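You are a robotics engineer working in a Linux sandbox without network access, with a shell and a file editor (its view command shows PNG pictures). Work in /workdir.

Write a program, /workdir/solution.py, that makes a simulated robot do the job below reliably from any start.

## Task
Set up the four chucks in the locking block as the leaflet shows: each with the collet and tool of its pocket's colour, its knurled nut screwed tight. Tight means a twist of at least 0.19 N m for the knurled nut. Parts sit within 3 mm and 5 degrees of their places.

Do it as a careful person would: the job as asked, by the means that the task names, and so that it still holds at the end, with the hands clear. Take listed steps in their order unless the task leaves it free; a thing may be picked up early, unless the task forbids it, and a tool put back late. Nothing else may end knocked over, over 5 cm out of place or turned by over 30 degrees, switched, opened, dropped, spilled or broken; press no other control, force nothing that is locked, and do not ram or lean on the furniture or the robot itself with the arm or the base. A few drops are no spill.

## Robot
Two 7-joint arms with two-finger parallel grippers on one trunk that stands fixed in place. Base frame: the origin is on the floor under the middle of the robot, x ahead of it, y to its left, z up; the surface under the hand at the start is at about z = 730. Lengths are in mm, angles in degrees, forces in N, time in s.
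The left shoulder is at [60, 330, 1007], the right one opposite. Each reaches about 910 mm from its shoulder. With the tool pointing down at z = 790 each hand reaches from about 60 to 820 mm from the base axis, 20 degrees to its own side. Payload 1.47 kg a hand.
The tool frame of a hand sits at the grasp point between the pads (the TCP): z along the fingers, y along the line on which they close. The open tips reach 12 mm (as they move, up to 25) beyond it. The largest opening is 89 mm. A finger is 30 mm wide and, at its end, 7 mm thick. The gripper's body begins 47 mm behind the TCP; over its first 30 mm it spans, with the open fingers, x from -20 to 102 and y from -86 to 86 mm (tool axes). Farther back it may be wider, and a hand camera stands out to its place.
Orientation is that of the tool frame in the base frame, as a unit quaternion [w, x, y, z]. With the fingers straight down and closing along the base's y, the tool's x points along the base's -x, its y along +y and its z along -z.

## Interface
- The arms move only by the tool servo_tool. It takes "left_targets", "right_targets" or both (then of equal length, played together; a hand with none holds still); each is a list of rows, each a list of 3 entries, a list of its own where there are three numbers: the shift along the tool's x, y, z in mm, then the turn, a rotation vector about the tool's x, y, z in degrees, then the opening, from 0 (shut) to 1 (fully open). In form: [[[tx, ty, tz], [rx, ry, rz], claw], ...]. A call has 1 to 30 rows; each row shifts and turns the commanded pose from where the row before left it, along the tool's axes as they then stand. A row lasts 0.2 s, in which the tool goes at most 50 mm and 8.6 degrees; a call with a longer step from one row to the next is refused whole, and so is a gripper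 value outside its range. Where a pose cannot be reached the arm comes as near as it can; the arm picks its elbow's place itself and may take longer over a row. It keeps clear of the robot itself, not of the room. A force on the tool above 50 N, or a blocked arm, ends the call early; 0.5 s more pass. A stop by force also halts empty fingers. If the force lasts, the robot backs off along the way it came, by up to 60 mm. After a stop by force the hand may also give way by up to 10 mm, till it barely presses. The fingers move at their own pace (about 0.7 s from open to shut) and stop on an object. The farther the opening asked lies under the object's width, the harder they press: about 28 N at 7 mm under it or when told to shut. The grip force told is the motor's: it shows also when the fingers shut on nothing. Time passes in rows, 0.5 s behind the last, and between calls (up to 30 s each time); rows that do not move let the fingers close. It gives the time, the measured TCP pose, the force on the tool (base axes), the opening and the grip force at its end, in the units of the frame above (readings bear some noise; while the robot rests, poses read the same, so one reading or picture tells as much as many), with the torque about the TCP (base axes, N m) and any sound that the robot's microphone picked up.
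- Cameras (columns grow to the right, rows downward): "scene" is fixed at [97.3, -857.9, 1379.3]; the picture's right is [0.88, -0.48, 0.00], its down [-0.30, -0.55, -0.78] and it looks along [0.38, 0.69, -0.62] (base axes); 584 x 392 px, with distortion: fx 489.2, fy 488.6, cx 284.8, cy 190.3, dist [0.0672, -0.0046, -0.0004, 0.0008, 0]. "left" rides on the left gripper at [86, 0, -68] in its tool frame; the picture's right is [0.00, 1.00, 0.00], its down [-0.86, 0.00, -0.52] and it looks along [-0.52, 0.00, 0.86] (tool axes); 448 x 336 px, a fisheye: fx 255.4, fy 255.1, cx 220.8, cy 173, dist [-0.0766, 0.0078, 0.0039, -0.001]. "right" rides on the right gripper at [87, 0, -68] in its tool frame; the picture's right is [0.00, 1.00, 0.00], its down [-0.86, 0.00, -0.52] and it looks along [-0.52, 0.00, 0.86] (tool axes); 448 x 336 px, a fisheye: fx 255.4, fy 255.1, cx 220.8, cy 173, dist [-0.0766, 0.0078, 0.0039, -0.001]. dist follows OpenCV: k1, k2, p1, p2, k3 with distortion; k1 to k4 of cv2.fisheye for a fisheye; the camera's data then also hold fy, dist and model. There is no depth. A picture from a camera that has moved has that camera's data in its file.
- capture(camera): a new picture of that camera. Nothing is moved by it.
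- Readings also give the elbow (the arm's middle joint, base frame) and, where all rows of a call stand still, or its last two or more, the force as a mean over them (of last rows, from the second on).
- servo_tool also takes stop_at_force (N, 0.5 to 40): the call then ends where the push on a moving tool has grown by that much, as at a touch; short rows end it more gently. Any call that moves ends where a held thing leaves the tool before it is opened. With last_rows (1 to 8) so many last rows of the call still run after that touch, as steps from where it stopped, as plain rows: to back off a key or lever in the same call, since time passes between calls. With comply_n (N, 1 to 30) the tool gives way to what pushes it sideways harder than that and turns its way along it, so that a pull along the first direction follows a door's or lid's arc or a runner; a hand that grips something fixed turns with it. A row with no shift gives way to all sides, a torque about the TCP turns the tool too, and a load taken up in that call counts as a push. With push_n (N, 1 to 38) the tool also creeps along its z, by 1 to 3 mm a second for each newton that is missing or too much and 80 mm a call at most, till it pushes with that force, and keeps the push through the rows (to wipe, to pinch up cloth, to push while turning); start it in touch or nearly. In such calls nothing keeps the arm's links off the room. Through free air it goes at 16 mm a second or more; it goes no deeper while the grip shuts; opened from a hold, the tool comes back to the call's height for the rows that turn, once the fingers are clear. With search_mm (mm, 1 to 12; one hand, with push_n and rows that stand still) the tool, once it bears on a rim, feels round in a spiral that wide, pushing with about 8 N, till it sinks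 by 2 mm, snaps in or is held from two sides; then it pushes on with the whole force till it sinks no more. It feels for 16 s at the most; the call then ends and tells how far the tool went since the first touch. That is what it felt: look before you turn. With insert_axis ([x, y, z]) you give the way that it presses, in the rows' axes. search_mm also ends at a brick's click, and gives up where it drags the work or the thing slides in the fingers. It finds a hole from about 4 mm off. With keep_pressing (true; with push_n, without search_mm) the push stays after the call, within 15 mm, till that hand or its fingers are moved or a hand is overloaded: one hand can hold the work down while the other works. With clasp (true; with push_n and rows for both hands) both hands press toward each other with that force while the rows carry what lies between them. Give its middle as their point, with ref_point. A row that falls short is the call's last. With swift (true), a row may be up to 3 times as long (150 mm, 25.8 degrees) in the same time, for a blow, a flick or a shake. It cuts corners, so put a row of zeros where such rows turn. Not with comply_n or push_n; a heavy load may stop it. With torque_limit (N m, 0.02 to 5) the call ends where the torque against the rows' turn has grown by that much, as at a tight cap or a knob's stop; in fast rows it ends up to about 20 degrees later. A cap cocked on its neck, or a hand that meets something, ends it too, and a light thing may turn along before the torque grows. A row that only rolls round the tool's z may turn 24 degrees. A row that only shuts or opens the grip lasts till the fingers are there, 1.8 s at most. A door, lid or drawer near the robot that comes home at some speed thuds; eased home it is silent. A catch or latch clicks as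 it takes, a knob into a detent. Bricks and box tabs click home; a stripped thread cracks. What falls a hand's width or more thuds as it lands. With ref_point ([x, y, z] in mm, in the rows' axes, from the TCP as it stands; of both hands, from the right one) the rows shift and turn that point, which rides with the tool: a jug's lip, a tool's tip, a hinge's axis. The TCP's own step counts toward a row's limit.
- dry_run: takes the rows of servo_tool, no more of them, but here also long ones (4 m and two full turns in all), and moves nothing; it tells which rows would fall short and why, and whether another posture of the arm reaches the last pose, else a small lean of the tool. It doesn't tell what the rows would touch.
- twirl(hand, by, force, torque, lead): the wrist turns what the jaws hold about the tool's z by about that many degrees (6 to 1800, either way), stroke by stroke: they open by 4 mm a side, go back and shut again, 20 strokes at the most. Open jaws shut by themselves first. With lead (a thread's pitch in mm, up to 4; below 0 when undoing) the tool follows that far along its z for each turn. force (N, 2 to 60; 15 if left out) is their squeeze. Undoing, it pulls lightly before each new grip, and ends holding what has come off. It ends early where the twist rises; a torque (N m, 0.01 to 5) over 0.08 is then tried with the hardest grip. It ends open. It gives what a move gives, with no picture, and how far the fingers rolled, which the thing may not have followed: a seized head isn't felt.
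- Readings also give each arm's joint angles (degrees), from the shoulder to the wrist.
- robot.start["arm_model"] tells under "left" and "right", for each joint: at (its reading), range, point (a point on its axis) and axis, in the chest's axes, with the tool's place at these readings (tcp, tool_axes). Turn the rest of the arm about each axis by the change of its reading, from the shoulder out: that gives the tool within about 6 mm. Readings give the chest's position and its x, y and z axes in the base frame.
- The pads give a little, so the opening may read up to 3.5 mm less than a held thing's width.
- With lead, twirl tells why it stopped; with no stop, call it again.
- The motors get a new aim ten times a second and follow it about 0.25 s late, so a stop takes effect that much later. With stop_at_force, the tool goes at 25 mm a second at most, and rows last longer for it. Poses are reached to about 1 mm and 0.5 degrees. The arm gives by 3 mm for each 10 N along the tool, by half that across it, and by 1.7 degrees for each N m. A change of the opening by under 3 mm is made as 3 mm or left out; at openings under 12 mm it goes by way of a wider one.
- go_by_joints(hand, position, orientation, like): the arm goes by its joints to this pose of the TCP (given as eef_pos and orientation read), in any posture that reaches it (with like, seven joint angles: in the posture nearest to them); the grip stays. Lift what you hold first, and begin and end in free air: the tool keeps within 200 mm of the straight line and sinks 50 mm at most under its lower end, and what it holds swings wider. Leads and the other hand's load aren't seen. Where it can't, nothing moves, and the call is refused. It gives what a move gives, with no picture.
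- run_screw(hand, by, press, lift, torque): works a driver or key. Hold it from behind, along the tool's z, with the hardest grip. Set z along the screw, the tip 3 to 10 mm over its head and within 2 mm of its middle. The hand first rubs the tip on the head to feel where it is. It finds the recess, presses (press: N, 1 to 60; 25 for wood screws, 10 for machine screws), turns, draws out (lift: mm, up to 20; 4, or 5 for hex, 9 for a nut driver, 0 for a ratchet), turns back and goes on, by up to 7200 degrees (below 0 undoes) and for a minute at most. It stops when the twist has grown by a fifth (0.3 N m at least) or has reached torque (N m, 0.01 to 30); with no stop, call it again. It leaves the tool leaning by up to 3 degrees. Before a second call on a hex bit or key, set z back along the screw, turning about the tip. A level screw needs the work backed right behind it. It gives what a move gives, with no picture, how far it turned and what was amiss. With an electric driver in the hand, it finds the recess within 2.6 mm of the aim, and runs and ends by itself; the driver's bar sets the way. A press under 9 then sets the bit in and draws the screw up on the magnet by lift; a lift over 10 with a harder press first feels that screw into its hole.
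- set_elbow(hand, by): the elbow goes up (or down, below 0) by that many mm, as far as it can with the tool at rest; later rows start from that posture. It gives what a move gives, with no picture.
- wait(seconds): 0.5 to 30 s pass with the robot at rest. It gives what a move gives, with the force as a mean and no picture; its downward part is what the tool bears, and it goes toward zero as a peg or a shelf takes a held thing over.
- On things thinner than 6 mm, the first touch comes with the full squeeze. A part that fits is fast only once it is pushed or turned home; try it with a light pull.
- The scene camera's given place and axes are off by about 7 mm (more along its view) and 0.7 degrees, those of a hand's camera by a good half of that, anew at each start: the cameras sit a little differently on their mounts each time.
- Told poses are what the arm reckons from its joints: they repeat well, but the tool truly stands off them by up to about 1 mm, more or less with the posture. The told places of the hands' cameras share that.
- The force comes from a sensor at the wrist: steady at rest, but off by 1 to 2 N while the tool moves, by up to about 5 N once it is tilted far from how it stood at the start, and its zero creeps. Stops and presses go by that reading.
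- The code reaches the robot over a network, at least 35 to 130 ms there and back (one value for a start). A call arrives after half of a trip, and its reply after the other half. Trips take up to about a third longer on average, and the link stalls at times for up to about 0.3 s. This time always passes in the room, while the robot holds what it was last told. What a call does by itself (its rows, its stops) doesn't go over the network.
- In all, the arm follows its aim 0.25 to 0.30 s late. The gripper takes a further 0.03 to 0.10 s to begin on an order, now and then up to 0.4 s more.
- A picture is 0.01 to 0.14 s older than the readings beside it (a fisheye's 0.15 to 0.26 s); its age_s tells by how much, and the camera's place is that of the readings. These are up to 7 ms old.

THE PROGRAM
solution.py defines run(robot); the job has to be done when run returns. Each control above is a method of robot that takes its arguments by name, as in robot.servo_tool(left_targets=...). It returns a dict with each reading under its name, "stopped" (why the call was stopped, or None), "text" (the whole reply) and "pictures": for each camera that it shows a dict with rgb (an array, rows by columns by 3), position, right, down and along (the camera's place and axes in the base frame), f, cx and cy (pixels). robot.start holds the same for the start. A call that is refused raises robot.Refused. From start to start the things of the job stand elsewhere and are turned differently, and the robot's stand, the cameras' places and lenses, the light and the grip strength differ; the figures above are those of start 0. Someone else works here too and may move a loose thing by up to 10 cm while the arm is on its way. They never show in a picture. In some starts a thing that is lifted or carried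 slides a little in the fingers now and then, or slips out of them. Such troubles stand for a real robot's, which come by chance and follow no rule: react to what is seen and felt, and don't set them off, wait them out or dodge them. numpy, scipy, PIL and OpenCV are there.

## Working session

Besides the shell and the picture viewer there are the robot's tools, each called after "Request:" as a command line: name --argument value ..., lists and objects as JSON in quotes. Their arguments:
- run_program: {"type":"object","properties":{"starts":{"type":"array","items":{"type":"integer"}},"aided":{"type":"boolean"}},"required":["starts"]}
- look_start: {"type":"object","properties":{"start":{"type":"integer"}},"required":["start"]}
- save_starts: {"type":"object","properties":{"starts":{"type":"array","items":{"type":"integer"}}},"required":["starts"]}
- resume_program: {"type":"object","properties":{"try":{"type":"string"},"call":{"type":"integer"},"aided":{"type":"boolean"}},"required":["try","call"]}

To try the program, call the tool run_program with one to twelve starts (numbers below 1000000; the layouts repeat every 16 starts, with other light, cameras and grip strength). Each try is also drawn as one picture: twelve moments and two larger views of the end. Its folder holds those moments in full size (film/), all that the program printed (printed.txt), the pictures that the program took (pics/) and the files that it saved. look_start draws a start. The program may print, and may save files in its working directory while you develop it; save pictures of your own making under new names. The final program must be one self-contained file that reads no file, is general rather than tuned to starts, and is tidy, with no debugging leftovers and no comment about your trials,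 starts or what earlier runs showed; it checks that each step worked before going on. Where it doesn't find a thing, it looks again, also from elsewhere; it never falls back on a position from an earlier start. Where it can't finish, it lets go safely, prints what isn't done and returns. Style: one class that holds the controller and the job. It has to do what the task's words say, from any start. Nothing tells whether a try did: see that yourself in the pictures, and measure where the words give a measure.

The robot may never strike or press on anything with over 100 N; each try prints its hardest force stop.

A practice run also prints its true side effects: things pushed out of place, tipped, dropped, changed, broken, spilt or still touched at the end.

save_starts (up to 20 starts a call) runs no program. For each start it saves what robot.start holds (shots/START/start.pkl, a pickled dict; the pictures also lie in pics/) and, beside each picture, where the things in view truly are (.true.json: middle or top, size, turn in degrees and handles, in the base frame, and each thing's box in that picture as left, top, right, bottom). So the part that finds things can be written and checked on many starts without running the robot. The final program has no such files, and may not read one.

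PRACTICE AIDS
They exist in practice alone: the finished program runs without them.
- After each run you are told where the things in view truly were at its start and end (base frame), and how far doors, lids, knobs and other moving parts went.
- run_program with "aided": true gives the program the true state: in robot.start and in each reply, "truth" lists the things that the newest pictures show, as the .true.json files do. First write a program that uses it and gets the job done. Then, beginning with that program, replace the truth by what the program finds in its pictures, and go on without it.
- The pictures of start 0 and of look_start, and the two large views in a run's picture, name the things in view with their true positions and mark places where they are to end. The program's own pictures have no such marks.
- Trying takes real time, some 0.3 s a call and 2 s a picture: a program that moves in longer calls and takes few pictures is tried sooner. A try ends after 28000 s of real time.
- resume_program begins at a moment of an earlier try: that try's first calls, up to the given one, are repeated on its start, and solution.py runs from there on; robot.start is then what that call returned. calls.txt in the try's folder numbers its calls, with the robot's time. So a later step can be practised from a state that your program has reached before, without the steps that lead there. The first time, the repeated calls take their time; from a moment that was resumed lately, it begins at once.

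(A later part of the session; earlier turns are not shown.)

```bash
cd /workdir/dev; python odd.py 024_start19 024_start23 | awk '/ down /{n++; if(n>2) next} !/ down /{n=0} {print}' | cut -c1-165
```

```text
===== 024_start19
 #231 STOP go_by_joints: stopped (right hand): the held thing left the tool; the commanded pose is now the measured one
Trouble: a move ended early: stopped (right hand): the held thing left the tool; the commanded pose is now the measured one
#256 t398 plan chuck: at [91. 39. 20.6] tilt 75 right cost 49 slant 90 open 52 -> [0. -112.5 11. ] False
 #266 STOP servo_tool: stopped in row 6 (right hand): the held thing left the tool; the commanded pose is now the measured one
Trouble: a move ended early: stopped in row 6 (right hand): the held thing left the tool; the commanded pose is now the measured one
#293 t449 plan chuck: at [107.9 42.4 20.7] tilt 75 right cost 60 slant -90 open 52 -> [0. -112.5 11. ] False
SLIP chuck [0.2 -113.6 135.7]
 #341 heard thud
Trouble: simulated slip
SLIP collet [-23.9 85. 148.7]
Trouble: simulated slip
#537 t781 down blue collet: (0, 0, 0) False 2.7
#554 t803 track green collet: mv [-0.1 0.5 -0. ] rot [0. -0. -0.] err [10.1 69. 0.2] tilt 0.0/0 0.04 -570.00 570
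Trouble: the green collet is no longer where it was
#561 t811 seen green collet: [94. 238. 17.] err [7.6 69.4 0.1] tilt 0.0/0 0.03 -542.13 542
#598 t859 down green collet: (0, 0, 0) False 2.4
#627 t896 hold yellow tool: mv [0. 0. 0.] rot [0. 0. 0.] err [-2.4 0.7 -0.8] tilt 0.2/0 0.70
#699 t988 hold blue tool: mv [0. 0.1 0. ] rot [-0. 0. 0.] err [-2.4 0.7 -0.1] tilt 0.1/0 0.58
#712 t1008 check blue tool: mv [0.1 0.2 0.5] rot [0.5 0.5 -0. ] err [-1.6 0.6 -0.8] tilt 0.7/0 0.35 149 266
#733 t1034 hold green tool: mv [0. -0.2 0. ] rot [0.1 0. -0. ] err [-3.1 0.5 -0.3] tilt 0.1/0 0.57
#738 t1039 hold green tool: mv [0. 0.1 0. ] rot [-0. 0. 0.] err [-3.1 0.1 -0.6] tilt 0.2/0 0.56
#766 t1077 hold nut: mv [0.1 0.1 0.2] rot [0. -0. 0.] err [-1.4 0.1 -0.7] tilt 0.3/0 0.25
SLIP nut [-67. 12.1 218.9]
 #871 heard thud
Trouble: simulated slip
#901 t1261 plan nut: at [-149.1 84.9 21.6] tilt 90 right cost 36 slant -60 open 62 -> [-88.8 80. 21. ] False
 #910 STOP servo_tool: stopped in row 3 (right hand): the held thing left the tool; the commanded pose is now the measured one
Trouble: a move ended early: stopped in row 3 (right hand): the held thing left the tool; the commanded pose is now the measured one
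 #911 STOP servo_tool: stopped in row 3 (right hand): the held thing left the tool; the commanded pose is now the measured one
Trouble: a move ended early: stopped in row 3 (right hand): the held thing left the tool; the commanded pose is now the measured one
#927 t1316 found nut: [-146. 53. 21.] err [-5.3 -2.4 1. ] tilt 89.3/90 0.49 850 1211
#933 t1326 found nut: [-146. 53. 21.] err [-5.3 -2.3 1. ] tilt 89.5/90 0.38 786 1210
#947 t1346 plan nut: at [-142.5 55.4 20.9] tilt 90 left cost 35 slant -75 open 62 -> [-123.8 -0. 21. ] False
 #991 STOP servo_tool: stopped in row 4 (right hand): the arm was blocked (arm near the robot's body); the commanded pose is now the measured one
Trouble: a move ended early: stopped in row 4 (right hand): the arm was blocked (arm near the robot's body); the commanded pose is now the measured one
#1002 t1446 swept right [2.8, 3.1, 7.0] [1.2, -0.4, -1.2, -0.0, 1.5, -0.4, -0.9] [78.3, 24.4, -71.0, 136.3, -44.1, 6.5, 88.0]
Trouble: the right arm falls short of its goal
#1020 t1472 plan nut: at [-133.1 2.2 21.6] tilt 90 left cost 32 slant 60 open 62 -> [-100. 0. 0.] False
#1042 t1511 shift nut: [1.2 -0. 0. ]
#1112 t1762 twirl nut: the twist at the wrist rose to the torque asked for 1030.0 125.8
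All four chucks are set up and their nuts are tight.
real 1730 s
===== 024_start23
SLIP chuck [50.7 60.5 131.2]
Trouble: simulated slip
#193 t308 down chuck: (0, 0, 0) True 4.1
#201 t317 down chuck: (0, 0, 3) True 6.1
#258 t394 plan chuck: at [141.3 89. 12.9] tilt 97 left cost 89 slant 105 open 41 -> [-88.8 80. 22.9] False
#275 t420 shift chuck: [-0.1 1.1 0. ]
#298 t449 plan chuck: at [-135.5 78.8 23.4] tilt 90 left cost 32 slant 45 open 52 -> [0. -112.5 6. ] True
#310 t468 hold chuck: mv [-0.2 0.2 -0.3] rot [0. -0. 0.1] err [14.8 0.6 25.5] tilt 90.1/32 spin -17.2 0.16
#315 t477 hold chuck: mv [0.9 -0.3 8.7] rot [0.4 7.1 -1.7] err [0.9 6. -7.6] tilt 7.3/30 spin -4.4 0.41
#320 t482 hold chuck: mv [-0. -0. -0.] rot [0.2 -0. -0.2] err [0.8 6.6 -6.8] tilt 0.1/23 spin -2.7 0.44
#324 t488 hold chuck: mv [0. -0. 0.] rot [-0.2 -0. 0.4] err [1.3 6.8 -6.5] tilt 0.1/23 spin -3.0 0.41
#329 t493 hold chuck: mv [0. -0. 0.] rot [-0.1 -0. 0.2] err [1.1 6.6 -7. ] tilt 0.2/23 spin -3.2 0.42
#333 t499 hold chuck: mv [0. 0.1 0. ] rot [-0.1 -0. 0.2] err [1.4 7.3 -7. ] tilt 0.5/23 spin -3.2 0.41
#338 t505 hold chuck: mv [0. -0. -0.] rot [0.1 -0. -0.1] err [0.9 7. -6.7] tilt 0.1/24 spin -2.6 0.40
#342 t511 hold chuck: mv [0.1 0.1 0. ] rot [0.3 -0. -0.4] err [1.5 7.6 -7.4] tilt 0.1/25 spin -2.3 0.42
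Trouble: the chuck does not go into its place
#347 t518 hold chuck: mv [-0.2 -0.1 -0.2] rot [-0. 0. 0.] err [-5.2 3.8 -6.3] tilt 0.2/22 spin -2.1 0.44
#355 t531 down chuck: (0, 0, 0) True 35.9
#357 t532 hold chuck: mv [0. -0.1 0. ] rot [0. -0. 0.] err [-5.5 3.6 -6.5] tilt 0.4/22 spin -2.0 0.44
#361 t540 down chuck: (-1.5, 0, 0) True 35.6
#365 t547 down chuck: (1.5, 0, 0) True 35.2
#431 t642 hold chuck: mv [0.3 0.1 0.2] rot [0.2 -0. -0.1] err [-6.5 4.7 -7. ] tilt 0.1/24 spin -2.8 0.42
#436 t647 hold chuck: mv [-0. 0. -0.] rot [0.1 -0. -0.2] err [-6.3 4.5 -6.7] tilt 0.2/24 spin -2.0 0.42
#444 t658 down chuck: (0, 0, 0) True 34.2
#446 t660 hold chuck: mv [0.1 -0. 0. ] rot [0.1 -0. -0.1] err [-6.1 4.5 -7.1] tilt 0.4/25 spin -2.0 0.40
#453 t670 down chuck: (-1.5, 0, 0) True 33.9
#461 t680 down chuck: (1.5, 0, 0) True 33.7
#522 t773 hold chuck: mv [0.5 0.1 0.4] rot [0.3 -0. -0.4] err [-7.3 5.6 -7.6] tilt 0.3/29 spin -2.4 0.39
#527 t779 hold chuck: mv [-0.1 0. -0. ] rot [0.1 0. -0.1] err [-8.8 3.2 -6.9] tilt 0.3/27 spin -1.8 0.42
#531 t787 down chuck: (0, 0, 0) True 33.0
#533 t788 hold chuck: mv [0.2 -0.2 0.2] rot [-0. -0. -0.1] err [-9.9 4.1 -8.5] tilt 0.3/31 spin -2.7 0.37
#539 t797 down chuck: (-1.5, 0, 0) True 32.1
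#546 t807 down chuck: (1.5, 0, 0) True 32.3
#602 t894 hold chuck: mv [0.5 0.3 0.4] rot [0.2 -0. -0.3] err [-10.6 4.1 -8.2] tilt 0.1/33 spin -2.8 0.25
Trouble: the chuck does not go into its place
#645 t962 refused left [20.8, -12.5, 0.5, 165.4, -7.7, -32.2, 4.4] [27.0, 45.7, -0.3, 54.8, 27.4, 74.1, -81.8]
#655 t983 down chuck: (0, 0, 0) True 6.7
#664 t993 down chuck: (0, 0, 3) True 6.7
SLIP collet [-99. 215.6 145.5]
 #696 heard thud
Trouble: simulated slip
#744 t1091 down green collet: (0, 0, 0) False 2.5
#799 t1162 plan red collet: at [-211.6 340.4 -0.6] tilt 83 left cost 37 slant -75 open 45 -> [0. 112.5 76. ] True
#845 t1227 plan yellow collet: at [-103.7 180.1 11.5] tilt 83 left cost 44 slant -90 open 45 -> [0. 37.5 76. ] True
#872 t1264 down yellow collet: (0, 0, 0) False 2.7
SLIP tool [52.5 -287.5 166.6]
Trouble: simulated slip
#981 t1403 hold red tool: mv [0. 0.1 0. ] rot [-0. 0. -0.] err [2.5 1.2 14.1] tilt 0.1/2 0.56
#990 t1410 hold red tool: mv [-0. 0. -0.] rot [0. -0. 0.] err [2. 1.2 13.9] tilt 0.9/3 0.58
#995 t1414 hold red tool: mv [-0. -0. -0.] rot [0. -0. 0.] err [1.8 1.2 13.4] tilt 0.3/3 0.52
#1000 t1419 hold red tool: mv [0. -0.1 0. ] rot [0.1 -0. 0.1] err [2.8 1.6 13.5] tilt 0.1/4 0.37
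#1005 t1423 hold red tool: mv [-0. -0. 0.] rot [0. -0. 0.] err [2.9 1.9 13. ] tilt 0.1/5 0.28
#1009 t1427 hold red tool: mv [-0. 0.3 -0. ] rot [-0.1 0. -0.1] err [4.2 1.9 12.4] tilt 0.1/6 0.39
Trouble: the red tool does not go into its place
#1013 t1432 hold red tool: mv [-0. 0.5 -0. ] rot [-0.2 -0. -0.2] err [4.9 -0.8 12.6] tilt 0.3/7 0.52
#1018 t1436 hold red tool: mv [-0. 0. -0.] rot [-0. -0. -0.] err [4.8 -0.4 12.2] tilt 0.6/8 0.38
#1023 t1440 hold red tool: mv [-0. 0.1 -0. ] rot [-0. 0. -0.] err [5.1 -0.2 12.4] tilt 0.2/8 0.34
#1027 t1444 hold red tool: mv [0. 0.2 0. ] rot [-0.1 0. -0.1] err [5.3 -0.2 12.8] tilt 0.2/9 0.24
#1032 t1448 hold red tool: mv [0. -0. 0.] rot [-0.1 0. -0.1] err [6.9 -0.6 12.5] tilt 0.2/10 0.35
#1037 t1453 hold red tool: mv [-3.6 -0.4 1.3] rot [0.3 -14.1 1. ] err [4.4 -0.3 9.9] tilt 14.6/12 0.64
Trouble: the red tool does not go into its place
#1082 t1519 plan red tool: at [-68.7 82.6 32.9] tilt 47 left cost 26 slant 60 open 26 -> [0. 112.5 76. ] True
#1094 t1537 hold red tool: mv [-6.1 -0. 3. ] rot [-0. 15.6 -0. ] err [-3.9 -1.1 -4. ] tilt 32.2/48 0.98
#1099 t1543 hold red tool: mv [-0.1 -0.1 -0.1] rot [0. -0. 0.] err [-1.6 -1.3 -5.3] tilt 0.3/16 0.97
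#1107 t1553 down red tool: (0, 0, 0) True 27.1
#1109 t1554 hold red tool: mv [-0.1 -0.3 -0.1] rot [-0. 0. -0.] err [-0.5 -0.4 -5.3] tilt 0.4/16 0.88
#1113 t1560 down red tool: (-1.5, 0, 0) True 27.1
#1121 t1568 down red tool: (1.5, 0, 0) True 27.1
 #1174 heard thud
#1186 t1647 seen red tool: [0. 113. 121.] err [-93.4 40.7 118.3] tilt 1.5/90 0.39 -89.28 119
#1226 t1703 shift green tool: [0.7 -1.1 0. ]
#1248 t1736 plan yellow tool: at [110.2 -276.2 4.1] tilt 86 right cost 53 slant 90 open 17 -> [0. 37.5 76. ] True
#1267 t1768 hold yellow tool: mv [0. -0. 0.] rot [0. -0. -0.1] err [1.7 -0.1 0.6] tilt 0.1/3 0.54
#1272 t1774 down yellow tool: (0, 0, 0) True 34.0
#1274 t1775 hold yellow tool: mv [0. 0. 0.] rot [0. -0. 0.1] err [0.8 -0.7 1.1] tilt 0.0/3 0.69
#1281 t1782 down yellow tool: (-1.5, 0, 0) True 34.4
#1285 t1791 down yellow tool: (1.5, 0, 0) True 0.3
#1289 t1795 check yellow tool: mv [0. 0. 0.] rot [0. 0. 0.] err [-0. 1.1 -0.2] tilt 0.0/0 0.00 0.00 0.00
#1311 t1824 plan red tool: at [94.9 70.3 1.8] tilt 91 left cost 60 slant -90 open 15 -> [0. 112.5 76. ] True
SLIP nut [-140.1 -15.2 208.9]
 #1375 heard thud
Trouble: simulated slip
#1451 t2013 down nut: (0, 0, 0) True 5.0
#1458 t2021 down nut: (-1.5, 0, 0) True 0.4
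#1462 t2025 check nut: mv [-0.3 -0.1 -2.1] rot [0. 0.3 -0. ] err [0.8 0.8 2.1] tilt 0.3/0 0.57 693 1111
#1490 t2063 down nut: (0, 0, 0) True 5.1
#1492 t2064 hold nut: mv [-0. 0. -0.] rot [-0. -0. -0.] err [0.2 0.4 1.3] tilt 0.3/4 0.41
#1499 t2072 down nut: (-1.5, 0, 0) False 1.4
#1503 t2076 check nut: mv [0.4 -0. -1.6] rot [0.1 0.4 0. ] err [0.7 0.2 1.7] tilt 0.4/0 0.61 448 1140
#1549 t2211 twirl nut: the twist at the wrist rose to the torque asked for 1090.0 126.3
All four chucks are set up and their nuts are tight.
real 2232 s
```

```bash
cd /workdir/dev; python odd.py 024_start24 024_start27 | awk '/ down /{n++; if(n>2) next} !/ down /{n=0} {print}' | cut -c1-165
```

```text
===== 024_start24
#84 t127 found chuck: [-20. 396. 45.] err [-1.8 0.4 -1.7] tilt 4.2/0 spin 11.4 0.53 728 1481
#84 t127 found green collet: [-116. 363. 16.] err [0.6 -4. -1.7] tilt 30.8/0 0.54 537 683
#98 t181 plan chuck: at [-75.5 164.8 21.7] tilt 74 right cost 38 slant -45 open 41 -> [0. -112.5 6. ] True
SLIP chuck [-8.3 118.4 133.1]
Trouble: simulated slip
#145 t252 plan chuck: at [-1.9 100.7 70.2] tilt 81 left cost 28 slant -15 open 52 -> [0. -112.5 6. ] True
#229 t360 plan chuck: at [178.3 487.2 9.7] tilt 74 left cost 26 slant -15 open 52 -> [0. -37.5 6. ] True
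#249 t397 down chuck: (0, 0, 0) True 4.8
#257 t405 down chuck: (0, 0, 3) True 4.6
#294 t445 check chuck: mv [2.8 -0.6 -5.4] rot [-0.6 -0.2 0.2] err [-0. 0.5 0.2] tilt 0.5/0 spin 9.6 0.55 460 1282
SLIP collet [21.2 110.1 144. ]
 #389 heard thud
Trouble: simulated slip
#423 t621 plan red collet: at [84. 97.1 12. ] tilt 83 left cost 47 slant -90 open 45 -> [0. 112.5 76. ] True
#449 t657 down red collet: (0, 0, 0) False 6.6
#453 t660 check red collet: mv [-1.6 -0.2 0. ] rot [-0. -0. -0.1] err [1.5 0.9 1.7] tilt 0.1/0 0.32 0.00 28
 #475 STOP go_by_joints: stopped (left hand): the held thing left the tool; the commanded pose is now the measured one
Trouble: a move ended early: stopped (left hand): the held thing left the tool; the commanded pose is now the measured one
 #517 STOP servo_tool: stopped in row 4 (right hand): the held thing left the tool; the commanded pose is now the measured one
Trouble: a move ended early: stopped in row 4 (right hand): the held thing left the tool; the commanded pose is now the measured one
#564 t811 down green collet: (0, 0, 0) False 2.2
#582 t836 plan blue collet: at [-91.9 136.9 11.1] tilt 83 left cost 46 slant -90 open 45 -> [0. -112.5 76. ] True
#658 t936 down yellow collet: (0, 0, 0) False 2.4
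SLIP tool [71.3 -119.7 159.4]
 #756 heard thud
Trouble: simulated slip
#866 t1201 down nut: (0, 0, 0) True 4.9
#872 t1207 down nut: (-1.5, 0, 0) False -0.4
SLIP nut [21. 39.8 205.4]
 #933 heard thud
Trouble: simulated slip
#950 t1306 found nut: [-5. -70. 44.] err [-3.8 -32.4 -59.8] tilt 137.0/0 0.25 93 339
#1108 t1515 plan nut: at [164.5 27.2 -0.7] tilt 179 right cost 71 slant -150 open 62 -> [-135. 80. 22.4] False
#1120 t1535 track nut: mv [0.1 0. -0.1] rot [0.3 -1.3 0.2] err [-1.1 0.5 0.1] tilt 178.0/180 0.35 563 1180
#1125 t1540 hold nut: mv [0.1 0.4 0.1] rot [-0.1 -0. -0.3] err [-0.7 1.4 -0. ] tilt 177.9/180 0.34
#1154 t1581 plan nut: at [-135. 81.8 11.9] tilt 179 right cost 58 slant -120 open 62 -> [-123.8 -320. 21. ] False
#1175 t1617 hold nut: mv [0.2 0. 0.2] rot [-0. -0. -0.1] err [-0.4 0.8 1.4] tilt 90.1/88 0.20
#1201 t1647 plan nut: at [-137. -315.9 21.7] tilt 91 right cost 62 slant 75 open 62 -> [-100. -160. 0.] False
#1223 t1694 shift nut: [1.2 -1.1 0. ]
Trouble: the nut does not go into its place
#1386 t2217 check nut: mv [-0.1 -0.1 -1.6] rot [0. 0.4 -0. ] err [-1. 1.6 1.3] tilt 0.4/0 0.58 545 1098
All four chucks are set up and their nuts are tight.
real 1939 s
===== 024_start27
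#82 t125 found chuck: [-30. 415. 25.] err [10.5 3.8 -8.7] tilt 15.8/0 spin -16.0 0.39 832 1530
#82 t125 found chuck: [-18. 371. 8.] err [-6. -50.1 -3.8] tilt 71.8/93 spin 58.0 0.35 541 1550
#82 t125 found chuck: [-14. 423. -4.] err [-2.5 2.2 -16.1] tilt 87.0/93 spin 72.4 0.46 468 904
#236 t357 found chuck: [-32. 398. 16.] err [6.5 -12.9 -18.1] tilt 75.9/0 spin -26.8 0.32 33 1203
#249 t374 found chuck: [-32. 398. 16.] err [8.9 -13. -17.4] tilt 75.9/0 spin -26.9 0.32 33 1203
#264 t397 found chuck: [-32. 398. 16.] err [6.5 -12.9 -18.1] tilt 75.9/0 spin -26.8 0.32 33 1203
#277 t417 found chuck: [-32. 398. 16.] err [8.9 -13. -17.4] tilt 75.9/0 spin -26.9 0.32 33 1203
SLIP chuck [-19.1 267.5 232.2]
Trouble: simulated slip
#323 t488 found chuck: [-19. 379. -2.] err [-9.8 -41.1 -15. ] tilt 92.8/93 spin 57.9 0.36 791 1772
#323 t488 found chuck: [-20. 380. 13.] err [18.6 -30.5 -21.2] tilt 86.9/0 spin -35.3 0.43 583 1784
#336 t506 found chuck: [-19. 379. -2.] err [-7.5 -41.3 -14.3] tilt 92.8/93 spin 57.8 0.36 791 1772
#336 t506 found chuck: [-20. 380. 13.] err [-8. -40.7 1.5] tilt 86.9/93 spin 57.5 0.43 583 1784
#350 t529 found chuck: [-30. 387. 13.] err [8. -23.6 -21.9] tilt 83.5/0 spin -46.3 0.31 66 1176
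#363 t548 found chuck: [-30. 387. 13.] err [10.4 -23.8 -21.2] tilt 83.5/0 spin -46.5 0.31 66 1176
#451 t667 found chuck: [-32. 407. 23.] err [6.1 -3.6 -11.6] tilt 32.1/0 spin -8.8 0.26 947 2020
#496 t735 plan chuck: at [-10.2 419.3 11.7] tilt 93 left cost 33 slant -30 open 52 -> [0. -112.5 6. ] True
#521 t778 down chuck: (0, 0, 0) True 6.8
#531 t788 down chuck: (0, 0, 3) True 6.7
#561 t822 check chuck: mv [4.1 -0. -5. ] rot [-0.1 -0.2 0.2] err [-0.1 -0.1 0.2] tilt 0.2/0 spin -10.2 0.81 -61.38 1167
#662 t952 down green collet: (0, 0, 0) False 2.5
SLIP collet [-103.7 -12.9 142.2]
 #689 heard thud
Trouble: simulated slip
#715 t1021 plan yellow collet: at [-209.5 130.4 -0.4] tilt 83 left cost 46 slant -90 open 45 -> [0. 37.5 76. ] True
#766 t1097 plan blue collet: at [-132.8 -14.9 11.3] tilt 83 left cost 34 slant 75 open 45 -> [0. -112.5 76. ] True
#778 t1120 refused left [47.1, -19.1, 1.0, 140.3, -7.5, 54.7, -118.9] [44.7, 0.6, 0.7, 145.1, -1.4, -5.3, -59.9]
SLIP tool [19.1 -149.7 177.3]
 #855 heard thud
Trouble: simulated slip
#894 t1268 shift red tool: [1.1 1.1 0. ]
#899 t1274 down red tool: (0, 0, 0) True 34.3
#909 t1288 down red tool: (-1.5, 0, 0) True 0.6
#983 t1382 check blue tool: mv [0.1 0.1 1.7] rot [-0.4 0.1 -0. ] err [0.4 -1.6 -1.6] tilt 0.4/0 0.55 191 250
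SLIP nut [92.5 -53.9 201.2]
 #1077 heard thud
Trouble: simulated slip
#1143 t1595 plan nut: at [-202.2 -366.3 6.5] tilt 24 left cost 43 slant -15 open 62 -> [0. 37.5 93. ] True
#1167 t1634 down nut: (0, 0, 0) True 5.7
#1173 t1640 down nut: (-1.5, 0, 0) True 5.5
#1204 t1834 twirl nut: the twist at the wrist rose to the torque asked for 1039.0 126.6
All four chucks are set up and their nuts are tight.
real 1776 s
```

```bash
cd /workdir; ls; ls dev | head -80; wc -l src/*; cat src/make.sh; ls runs | tail -12
```

```text
dev
pics
runs
shots
solution.py
src
src_v1
start0
__pycache__
b1.py
b2.py
b3.py
b4.py
c1.py
c2.py
c3.py
cal0.pkl
cal16.pkl
cam.py
det0.pkl
det1.pkl
det10.pkl
det11.pkl
det12.pkl
det13.pkl
det14.pkl
det15.pkl
det2.pkl
det3.pkl
det4.pkl
det5.pkl
det6.pkl
det7.pkl
det8.pkl
det9.pkl
ds.py
e1.py
e2.py
e3.py
e4.py
e5.py
e6.py
e7.py
e8.py
e9.py
ed.py
fit.py
h1.py
h2.py
h3.py
h4.py
holds.pkl
k1.py
kin.py
m1.py
m2.py
mk.sh
mont.py
n1.py
n2.py
n3.py
n4.py
n5.py
n6.py
o0.txt
o1.txt
odd.py
p.py
rv.py
s1.py
s2.py
s3.py
s4.py
shape.py
sheet0.png
sheet1.png
sheet2.png
sheet3.png
slip.off
slip.txt
sol.py
t.png
t1.py
t2.png
t2.py
t3.py
t3b.py
t4.py
   101 src/dev_tail.py
     5 src/make.sh
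   109 src/s0_head.py
   202 src/s1_geom.py
   270 src/s2_see.py
   227 src/s3_fine.py
   175 src/s3_plan.py
   214 src/s4_class.py
   250 src/s5_move.py
   525 src/s6_job.py
  2078 total
#!/bin/bash
# make.sh: build dev/sol.py;  make.sh dev: solution.py with logging;  make.sh go: clean solution.py
cd /workdir/src && cat s[0-9]*.py > /workdir/dev/sol.py && python -m py_compile /workdir/dev/sol.py || exit 1
if [ "$1" = go ]; then grep -v 'self\.log(\|self\.checkpoint(' /workdir/dev/sol.py > /workdir/solution.py; fi
if [ "$1" = dev ]; then cat /workdir/dev/sol.py dev_tail.py > /workdir/solution.py; fi
023_start15
023_start20
023_start21
023_start22
024_start16
024_start17
024_start18
024_start19
024_start23
024_start24
024_start25
024_start27
```

```bash
cd /workdir/src; cat s0_head.py s1_geom.py
```

```text
"""Set up four collet chucks in the locking block: chucks, collets, tools, then nuts.

Lengths are in mm and angles in degrees. A pose is a 4 x 4 matrix. Unless said otherwise it is given in
the site frame, whose origin lies on the board under the middle of the block, with y along the block.
A part's own frame has its origin at the end that goes in first, z along its axis and, for a chuck,
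x through the two slots of its flange.
"""
from functools import lru_cache
from itertools import product
from types import SimpleNamespace as Record

import cv2
import numpy as np
from scipy import ndimage
from scipy.optimize import least_squares
from scipy.spatial.transform import Rotation

cv2.setNumThreads(1)

SIDES = {'left': 1, 'right': -1}
FULL_OPENING = 88.8
UP = np.array([0.0, 0.0, 1.0])

RED, YELLOW, GREEN, BLUE, BLACK, STEEL, TABLE, WOOD, WHITE, GREY, FLANK, UNKNOWN = range(12)
COLOURS = ('red', 'yellow', 'green', 'blue')

# The fixtures on the board: x range, y range, top, and what the top and the sides look like.
TABLE_TOP, BLOCK_TOP, STAND_TOP = -12.0, 54.0, 51.5
BOARD = (-190, 130, -400, 400, 0.0, WOOD, WOOD)
BLOCK = (-40, 40, -155, 155, BLOCK_TOP, GREY, FLANK)
STAND = (-84, 69, 211, 364, STAND_TOP, WHITE, FLANK)
STRIP = (-163, -127, 137, 353, 7.5, WHITE, FLANK)
RACK = (24, 56, -371, -189, 24.0, WHITE, FLANK)
POCKETS = [(0.0, 112.5 - 75 * k) for k in range(4)]
RACK_HOLES = [(40.0, y) for y in (-305, -355, -255, -205)]
STAND_HOLES = list(product((-50.0, 35.0), (245.0, 330.0)))
STRIP_HOLES = [(-145.0, 155.0 + 60 * k) for k in range(4)]
KEYS = [(x - 3.8, x + 3.8, y - 7.3, y + 7.3, BLOCK_TOP + 5, BLACK, BLACK)
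        for x in (-21.3, 21.3) for _, y in POCKETS]
CLAMPS = [(x - 13, x + 13, y - 13, y + 13, 10.0, BLACK, BLACK) for x in (-34, 34) for y in (-150, 150)]
FIXTURES = [BOARD, BLOCK, STAND, STRIP, RACK] + KEYS + CLAMPS
TABLE_EDGES = ((-240, -630), (500, 630))
LEAFLET = Record(width=420.0, length=304.0, lean=30.0)

# Outlines of the parts, round from the lower end: radius, height, and the look from there to the next.
OUTLINES = {
    ('chuck', None): ((0, 0, STEEL), (8.5, 0, STEEL), (16.2, 48.4, BLACK), (22.8, 48.6, BLACK), (22.9, 64.2, BLACK),
                      (16.1, 64.7, STEEL), (15.2, 92.5, STEEL), (12.8, 92.5, UNKNOWN), (9.8, 69, UNKNOWN),
                      (0, 69, UNKNOWN)),
    ('nut', None): ((16.5, 0, BLACK), (19.5, 0, BLACK), (20.7, 1.5, BLACK), (21, 17.1, BLACK), (18.2, 22.4, BLACK),
                    (10.3, 22.4, BLACK), (11.8, 18.5, BLACK), (15.5, 12, BLACK), (16.5, 0, BLACK)),
    **{('collet', c): ((r, 0, STEEL), (9, 0, STEEL), (12.3, 22.8, c), (12.5, 30.2, c), (9.9, 30.2, c), (9.9, 34.4, c),
                       (r + 0.25, 33.8, UNKNOWN), (r, 0, UNKNOWN)) for c, r in enumerate((3, 4, 5, 6))},
    **{('tool', c): ((0, 0, STEEL), (r, 0, STEEL), (r, 36, c), (r, 52, STEEL), (r, end - point, STEEL), (0, end, STEEL))
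       for c, r, end, point in ((RED, 3, 92, 2), (YELLOW, 4, 94, 1), (BLUE, 6, 82, 6))},
    ('tool', GREEN): ((0, 0, STEEL), (5, 0, STEEL), (5, 36, GREEN), (5, 52, BLACK), (5, 70, BLACK), (2, 71, BLACK),
                      (2, 78, BLACK), (0, 78, BLACK)),
}
SLOT_HALF_WIDTH, SLOT_FLOOR = 8.2, ((16.2, 48.4, BLACK), (16.1, 64.7, BLACK))

# How each material shows in a picture: the middle and the spread of its tints (see tints).
TINTS = (
    (RED, (-0.6, 0.63, -0.14), (0.35, 0.2, 0.08)), (YELLOW, (-0.35, 0.1, 0.6), (0.33, 0.045, 0.2)),
    (GREEN, (-0.62, -0.55, 0.2), (0.33, 0.17, 0.09)), (BLUE, (-0.6, -0.3, -0.63), (0.33, 0.1, 0.11)),
    (BLACK, (-1.4, -0.01, -0.06), (0.33, 0.03, 0.06)), (BLACK, (-1.3, -0.06, -0.17), (0.33, 0.025, 0.04)),
    (BLACK, (-0.92, -0.095, -0.235), (0.25, 0.022, 0.025)),
    (STEEL, (-0.5, -0.01, -0.03), (0.18, 0.025, 0.04)), (STEEL, (-0.45, -0.057, -0.136), (0.27, 0.025, 0.04)),
    (STEEL, (-0.25, -0.1, -0.21), (0.36, 0.022, 0.03)), (STEEL, (-0.6, -0.17, -0.28), (0.28, 0.045, 0.05)),
    (TABLE, (-0.43, -0.28, -0.39), (0.12, 0.028, 0.025)), (TABLE, (-0.75, -0.24, -0.34), (0.2, 0.04, 0.04)),
    (WOOD, (-0.03, 0.0, 0.0), (0.14, 0.012, 0.025)), (WOOD, (-0.5, 0.012, 0.02), (0.22, 0.018, 0.03)),
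    (WHITE, (0.2, -0.08, -0.176), (0.14, 0.014, 0.02)), (GREY, (0.1, -0.1, -0.227), (0.17, 0.014, 0.02)),
    (FLANK, (-0.45, -0.026, -0.073), (0.2, 0.022, 0.04)),
)
SHADES = np.array([-0.6, -0.35, -0.6, -0.6, -1.3, -0.6, -0.45, -0.1, 0.1, 0.0, -0.45, -0.45])
FULL_EVIDENCE = 25
# The shares of a part's contour that must have an edge on them for it to be still there, and to be newly found.
PRESENT_SHARE, SURE_SHARE = 0.28, 0.36
# Each part is sought by its most telling patch: the patch's height along the part's axis.
PATCH_HEIGHT = {'chuck': 56.0, 'collet': 29.0, 'tool': 44.0, 'nut': 11.0}
# For each kind, in the leaflet's order: its width in the fingers, how far it may swing there, the height of its lower
# end once seated, the push that it gets, and, counted from the seat, where a try begins, where it is home, where it
# can no longer fall out, and where it may be let go.
KINDS = {
    'chuck': Record(width=32.0, swing=96, seat=6.0, push=10.0, mouth=9.0, home=2.5, caught=9.0, drop=0.0),
    'collet': Record(width=25.0, swing=24, seat=76.0, push=4.0, mouth=16.0, home=13.0, caught=13.0, drop=12.0),
    'tool': Record(width=None, swing=16, seat=76.0, push=4.0, mouth=36.5, home=22.0, caught=22.0, drop=8.0),
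    'nut': Record(width=42.0, swing=24, seat=93.0, push=5.0, mouth=8.0, home=2.5, caught=2.5, drop=0.5),
}
# Where each kind may be held: the stretch for the pads, the heights to aim at, the height about which it then swings,
# and a cost. A chuck's taper and a tool's shank serve only to get it out of a corner.
HANDLES = {
    'chuck': (Record(zone=(66, 92), aims=(80, 85), pivot=82, cost=0),
              Record(zone=(40, 48), aims=(29, 31, 33, 35, 37, 39), pivot=44, cost=25)),
    'collet': (Record(zone=(24, 30), aims=(28.5, 32, 25), pivot=27, cost=0),),
    'tool': (Record(zone=(46, 70), aims=(62,), pivot=66, cost=0),
             Record(zone=(2, 36), aims=(38, 16), pivot=27, cost=25)),
    'nut': (Record(zone=(3, 17), aims=(14, 11), pivot=12, cost=0),),
}
# Where a part that catches is tried next: shifts toward and across the camera, and a turn about its axis.
SHIFTED_TRIES = [(x, y, 0) for x, y in ((0, 0), (-1.5, 0), (1.5, 0), (0, 1.4), (0, -1.4), (-3, 0), (3, 0), (-1.7, 1.5),
                                        (1.7, -1.5), (-1.7, -1.5), (1.7, 1.5), (-4.5, 0), (4.5, 0))]
TURNED_TRIES = [(0, 0, turn) for turn in (0, 3, -3, 6, -6, 9, -9)]
THREAD_LEAD, NUT_TRAVEL, NUT_TWIST = 1.5, 5.0, 0.3
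# The tool's height as each spell of turning begins, and the lowest at which the palm stays over the tools' tips.
TWIRL_HEIGHTS, TWIRL_FLOOR = (130, 127, 127, 127, 127, 127), 125
# The gripper's body, its camera and the wrist, as boxes in the tool frame.
BODY_BOXES = [((-20, -55, -80), (20, 55, -47)), ((66, -23, -95), (106, 23, -50)), ((-39, -60, -150), (39, 60, -77)),
              ((30, -14, -165), (98, 14, -92)), ((-46, -46, -290), (46, 46, -150))]
MAP_CORNER, MAP_SHAPE, MAP_CELL = np.array([-420, -760]), (500, 760), 2.0


# ---------------------------------------------------------------------------------------------- geometry

def unit(v):
    v = np.asarray(v, float)
    return v / np.maximum(np.linalg.norm(v, axis=-1, keepdims=True), 1e-9)


def pose(position=(0, 0, 0), turn=(0, 0, 0)):
    """The pose at a position, turned by a rotation vector."""
    frame = np.eye(4)
    frame[:3, :3] = Rotation.from_rotvec(np.array(turn, float), degrees=True).as_matrix()
    frame[:3, 3] = position
    return frame


def turned(axis, angle):
    return pose(turn=angle * np.eye(3)['xyz'.index(axis)])


def pose_along(position, z_axis, x_hint=(1.0, 0.01, 0.02)):
    """The pose at a position with the given z, and x as near to a hint as can be."""
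    frame = pose(position)
    y_axis = unit(np.cross(z_axis, x_hint))
    frame[:3, :3] = np.stack([np.cross(y_axis, unit(z_axis)), y_axis, unit(z_axis)], 1)
    return frame


def inverse(frame):
    return np.linalg.inv(frame)


def carried(frame, points):
    """Points given in a frame (or in each of many), in the frame's parent."""
    if frame.ndim == 2:
        return np.asarray(points) @ frame[:3, :3].T + frame[:3, 3]
    return np.asarray(points) @ frame[:, :3, :3].transpose(0, 2, 1) + frame[:, None, :3, 3]


def turn_between(a, b):
    """The rotation vector, in a's axes, that takes pose a to pose b."""
    return Rotation.from_matrix(a[:3, :3].T @ b[:3, :3]).as_rotvec(degrees=True)


def angle_between(u, v):
    return np.degrees(np.arccos(np.clip(np.sum(unit(u) * unit(v), -1), -1, 1)))


def grid(*axes):
    return np.stack(np.meshgrid(*axes, indexing='ij'), -1).reshape(-1, len(axes)).astype(float)


def box_skin(low, high, spacing):
    """Points on the faces of a box."""
    points = grid(*[np.linspace(a, b, int(np.ceil(abs(b - a) / spacing)) + 1) for a, b in zip(low, high)])
    return points[(np.isclose(points, low) | np.isclose(points, high)).any(1)]


def circle(centre, radius, count):
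    """Points on a level circle, and the tangents there."""
    angles = (np.arange(count) + 0.5) * 2 * np.pi / count
    radial = np.stack([np.cos(angles), np.sin(angles), 0 * angles], 1)
    return np.hstack([np.asarray(centre) + radius * radial, np.cross(UP, radial)])


def line(start, end, count):
    """Points on a line, and the tangents there."""
    start, end = np.array(start, float), np.array(end, float)
    points = start + (np.arange(count)[:, None] + 0.5) / count * (end - start)
    return np.hstack([points, np.tile(unit(end - start), (count, 1))])


def cast_on_part(model, origins, rays, slots=True):
    """How far rays go till they meet a part (all in its own frame), and what they meet."""
    (ox, oy, oz), (dx, dy, dz) = np.broadcast_to(origins, rays.shape).T, rays.T
    dz = np.where(np.abs(dz) < 1e-6, 1e-6, dz)
    depth, look = np.full(len(rays), np.inf), np.full(len(rays), UNKNOWN)
    outline = OUTLINES[model]
    slots = slots and model[0] == 'chuck'
    for (r0, z0, material), (r1, z1, _) in list(zip(outline, outline[1:])) + [SLOT_FLOOR] * slots:
        if z0 == z1:
            t = (z0 - oz) / dz
            radius = np.hypot(ox + t * dx, oy + t * dy)
            hits = [(t, (radius - r0) * (radius - r1) <= 0)]
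        else:
            slope = (r1 - r0) / (z1 - z0)
            base, gain = r0 + slope * (oz - z0), slope * dz
            a, b = dx * dx + dy * dy - gain * gain + 1e-12, ox * dx + oy * dy - base * gain
            square = b * b - a * (ox * ox + oy * oy - base * base)
            root = np.sqrt(np.maximum(square, 0))
            hits = [(t, (square > 0) & ((oz + t * dz - z0) * (oz + t * dz - z1) <= 0))
                    for t in ((-b - root) / a, (root - b) / a)]
        for t, met in hits:
            if slots and max(r0, r1) > 20:
                met &= np.abs(oy + t * dy) > SLOT_HALF_WIDTH
            met &= (t > 0) & (t < depth)
            depth[met], look[met] = t[met], material
    return depth, look


def cast_on_box(box, origin, rays):
    """How far rays go till they meet a fixture, and whether they meet its top."""
    near, far = np.zeros(len(rays), np.float32), np.full(len(rays), np.inf, np.float32)
    for k, span in enumerate((box[0:2], box[2:4], (TABLE_TOP, box[4]))):
        a, b = [np.float32(side - origin[k]) / rays[:, k] for side in span]
        entry = np.minimum(a, b)
        near, far = np.maximum(near, entry), np.minimum(far, np.maximum(a, b))
    return np.where(near < far, near, np.inf), entry >= near


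@lru_cache(None)
def length_of(model):
    return max(z for _, z, _ in OUTLINES[model])


def top_of(part):
    return carried(part.pose, skin_of(part.model, 4.0))[:, 2].max()


@lru_cache(None)
def skin_of(model, spacing=2.0):
    """Points all over a part."""
    outline = np.array(OUTLINES[model], float)[:, :2]
    rings = np.vstack([np.linspace(a, b, int(np.linalg.norm(b - a) / spacing) + 2)[:-1]
                       for a, b in zip(outline, outline[1:])])
    return np.vstack([circle(z * UP, r, int(2 * np.pi * r / spacing) + 1)[:, :3] for r, z in rings])


def finger_tip(width):
    """How far the finger tips reach beyond the tool's origin at an opening."""
    return np.sqrt(55 ** 2 - (width / 2 - 9) ** 2) - 29.9


def finger_boxes(width):
    """The fingers' blades, ribs, knuckles and links, as boxes in the tool frame."""
    tip, half = finger_tip(width), width / 2
    boxes = [((-16, half, tip - 42), (16, half + 7, tip)),
             ((-10, half + 7, tip - 42), (10, half + 15, tip - 7)),
             ((-18, max(half - 8, 0), tip - 56), (18, half + 18, tip - 39)),
             ((-9, max(half - 8, 0), -75), (9, half + 33, tip - 54))]
    return [(np.multiply(low, (1, s, 1)), np.multiply(high, (1, s, 1))) for low, high in boxes for s in (1, -1)]


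# ---------------------------------------------------------------------------------------------- pictures

def project(view, points):
    """Pixel places of points in a hand camera's picture."""
    local = (points - view.eye[:3, 3]) @ view.eye[:3, :3]
    radius = np.hypot(local[..., 0], local[..., 1]) + 1e-9
    angle = np.minimum(np.arctan2(radius, local[..., 2]), 1.5)
    f, centre, dist = view.lens
    square = angle * angle
    scale = angle * (1 + square * (dist[0] + square * (dist[1] + square * (dist[2] + square * dist[3])))) / radius
    return local[..., :2] * scale[..., None] * f + centre


@lru_cache(4)
def lens_rays(lens, shape):
    """The direction of each pixel in the camera's own axes."""
    f, centre, dist = lens
    plane = (grid(np.arange(shape[0]), np.arange(shape[1]))[:, ::-1] - centre) / f
    bent = angle = np.linalg.norm(plane, axis=1) + 1e-9
    for _ in range(12):
        angle = bent / np.polyval(list(dist[::-1]) + [1], angle ** 2)
    rays = np.column_stack([plane * (np.sin(angle) / bent)[:, None], np.cos(angle)])
    return rays.reshape(shape + (3,)).astype(np.float32)


def sample(image, pixels, border=0):
    """An image's values at pixel places of any shape."""
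    flat = pixels.reshape(-1, 2).astype(np.float32)
    padded = np.resize(flat, (len(flat) // 256 + 1, 256, 2))
    values = cv2.remap(image, padded, None, cv2.INTER_LINEAR, borderValue=border)
    return values.reshape((-1,) + image.shape[2:])[:len(flat)].reshape(pixels.shape[:-1] + image.shape[2:])


def hull_mask(view, clouds):
    """The pixels that any of some convex clouds of points covers."""
    mask = np.zeros(view.rgb.shape[:2], np.uint8)
    for cloud in clouds:
        cv2.fillConvexPoly(mask, cv2.convexHull(np.round(project(view, cloud)).astype(np.int32)), 1)
    return mask > 0


def matched_edges(view, contour, reach):
    """Those of a contour's points that have an edge within some pixels: the points, the edges, their normals."""
    pixels = project(view, contour[:, :3])
    normals = unit(project(view, contour[:, :3] + 0.1 * contour[:, 3:]) - pixels)[:, ::-1] * (-1, 1)
    steps = np.arange(-reach - 1, reach + 1.01, 0.5)
    profile = sample(view.smooth, pixels[:, None] + steps[:, None] * normals[:, None]).astype(np.float32) / 256
    slope = np.linalg.norm(profile[:, 2:] - profile[:, :-2], axis=2)
    peak, rows = slope[:, 1:-1].argmax(1) + 1, np.arange(len(pixels))
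    before, top, after = slope[rows, peak - 1], slope[rows, peak], slope[rows, peak + 1]
    offset = steps[peak + 1] + 0.25 * np.clip((before - after) / np.minimum(before - 2 * top + after, -1e-6), -2, 2)
    edges = pixels + offset[:, None] * normals
    found = (top >= before) & (top >= after) & (top > 6) & (sample(view.clear, edges) > 0)
    return contour[found, :3], edges[found], normals[found]


def edge_misses(view, points, edges, normals):
    return np.sum((project(view, points) - edges) * normals, 1)
```

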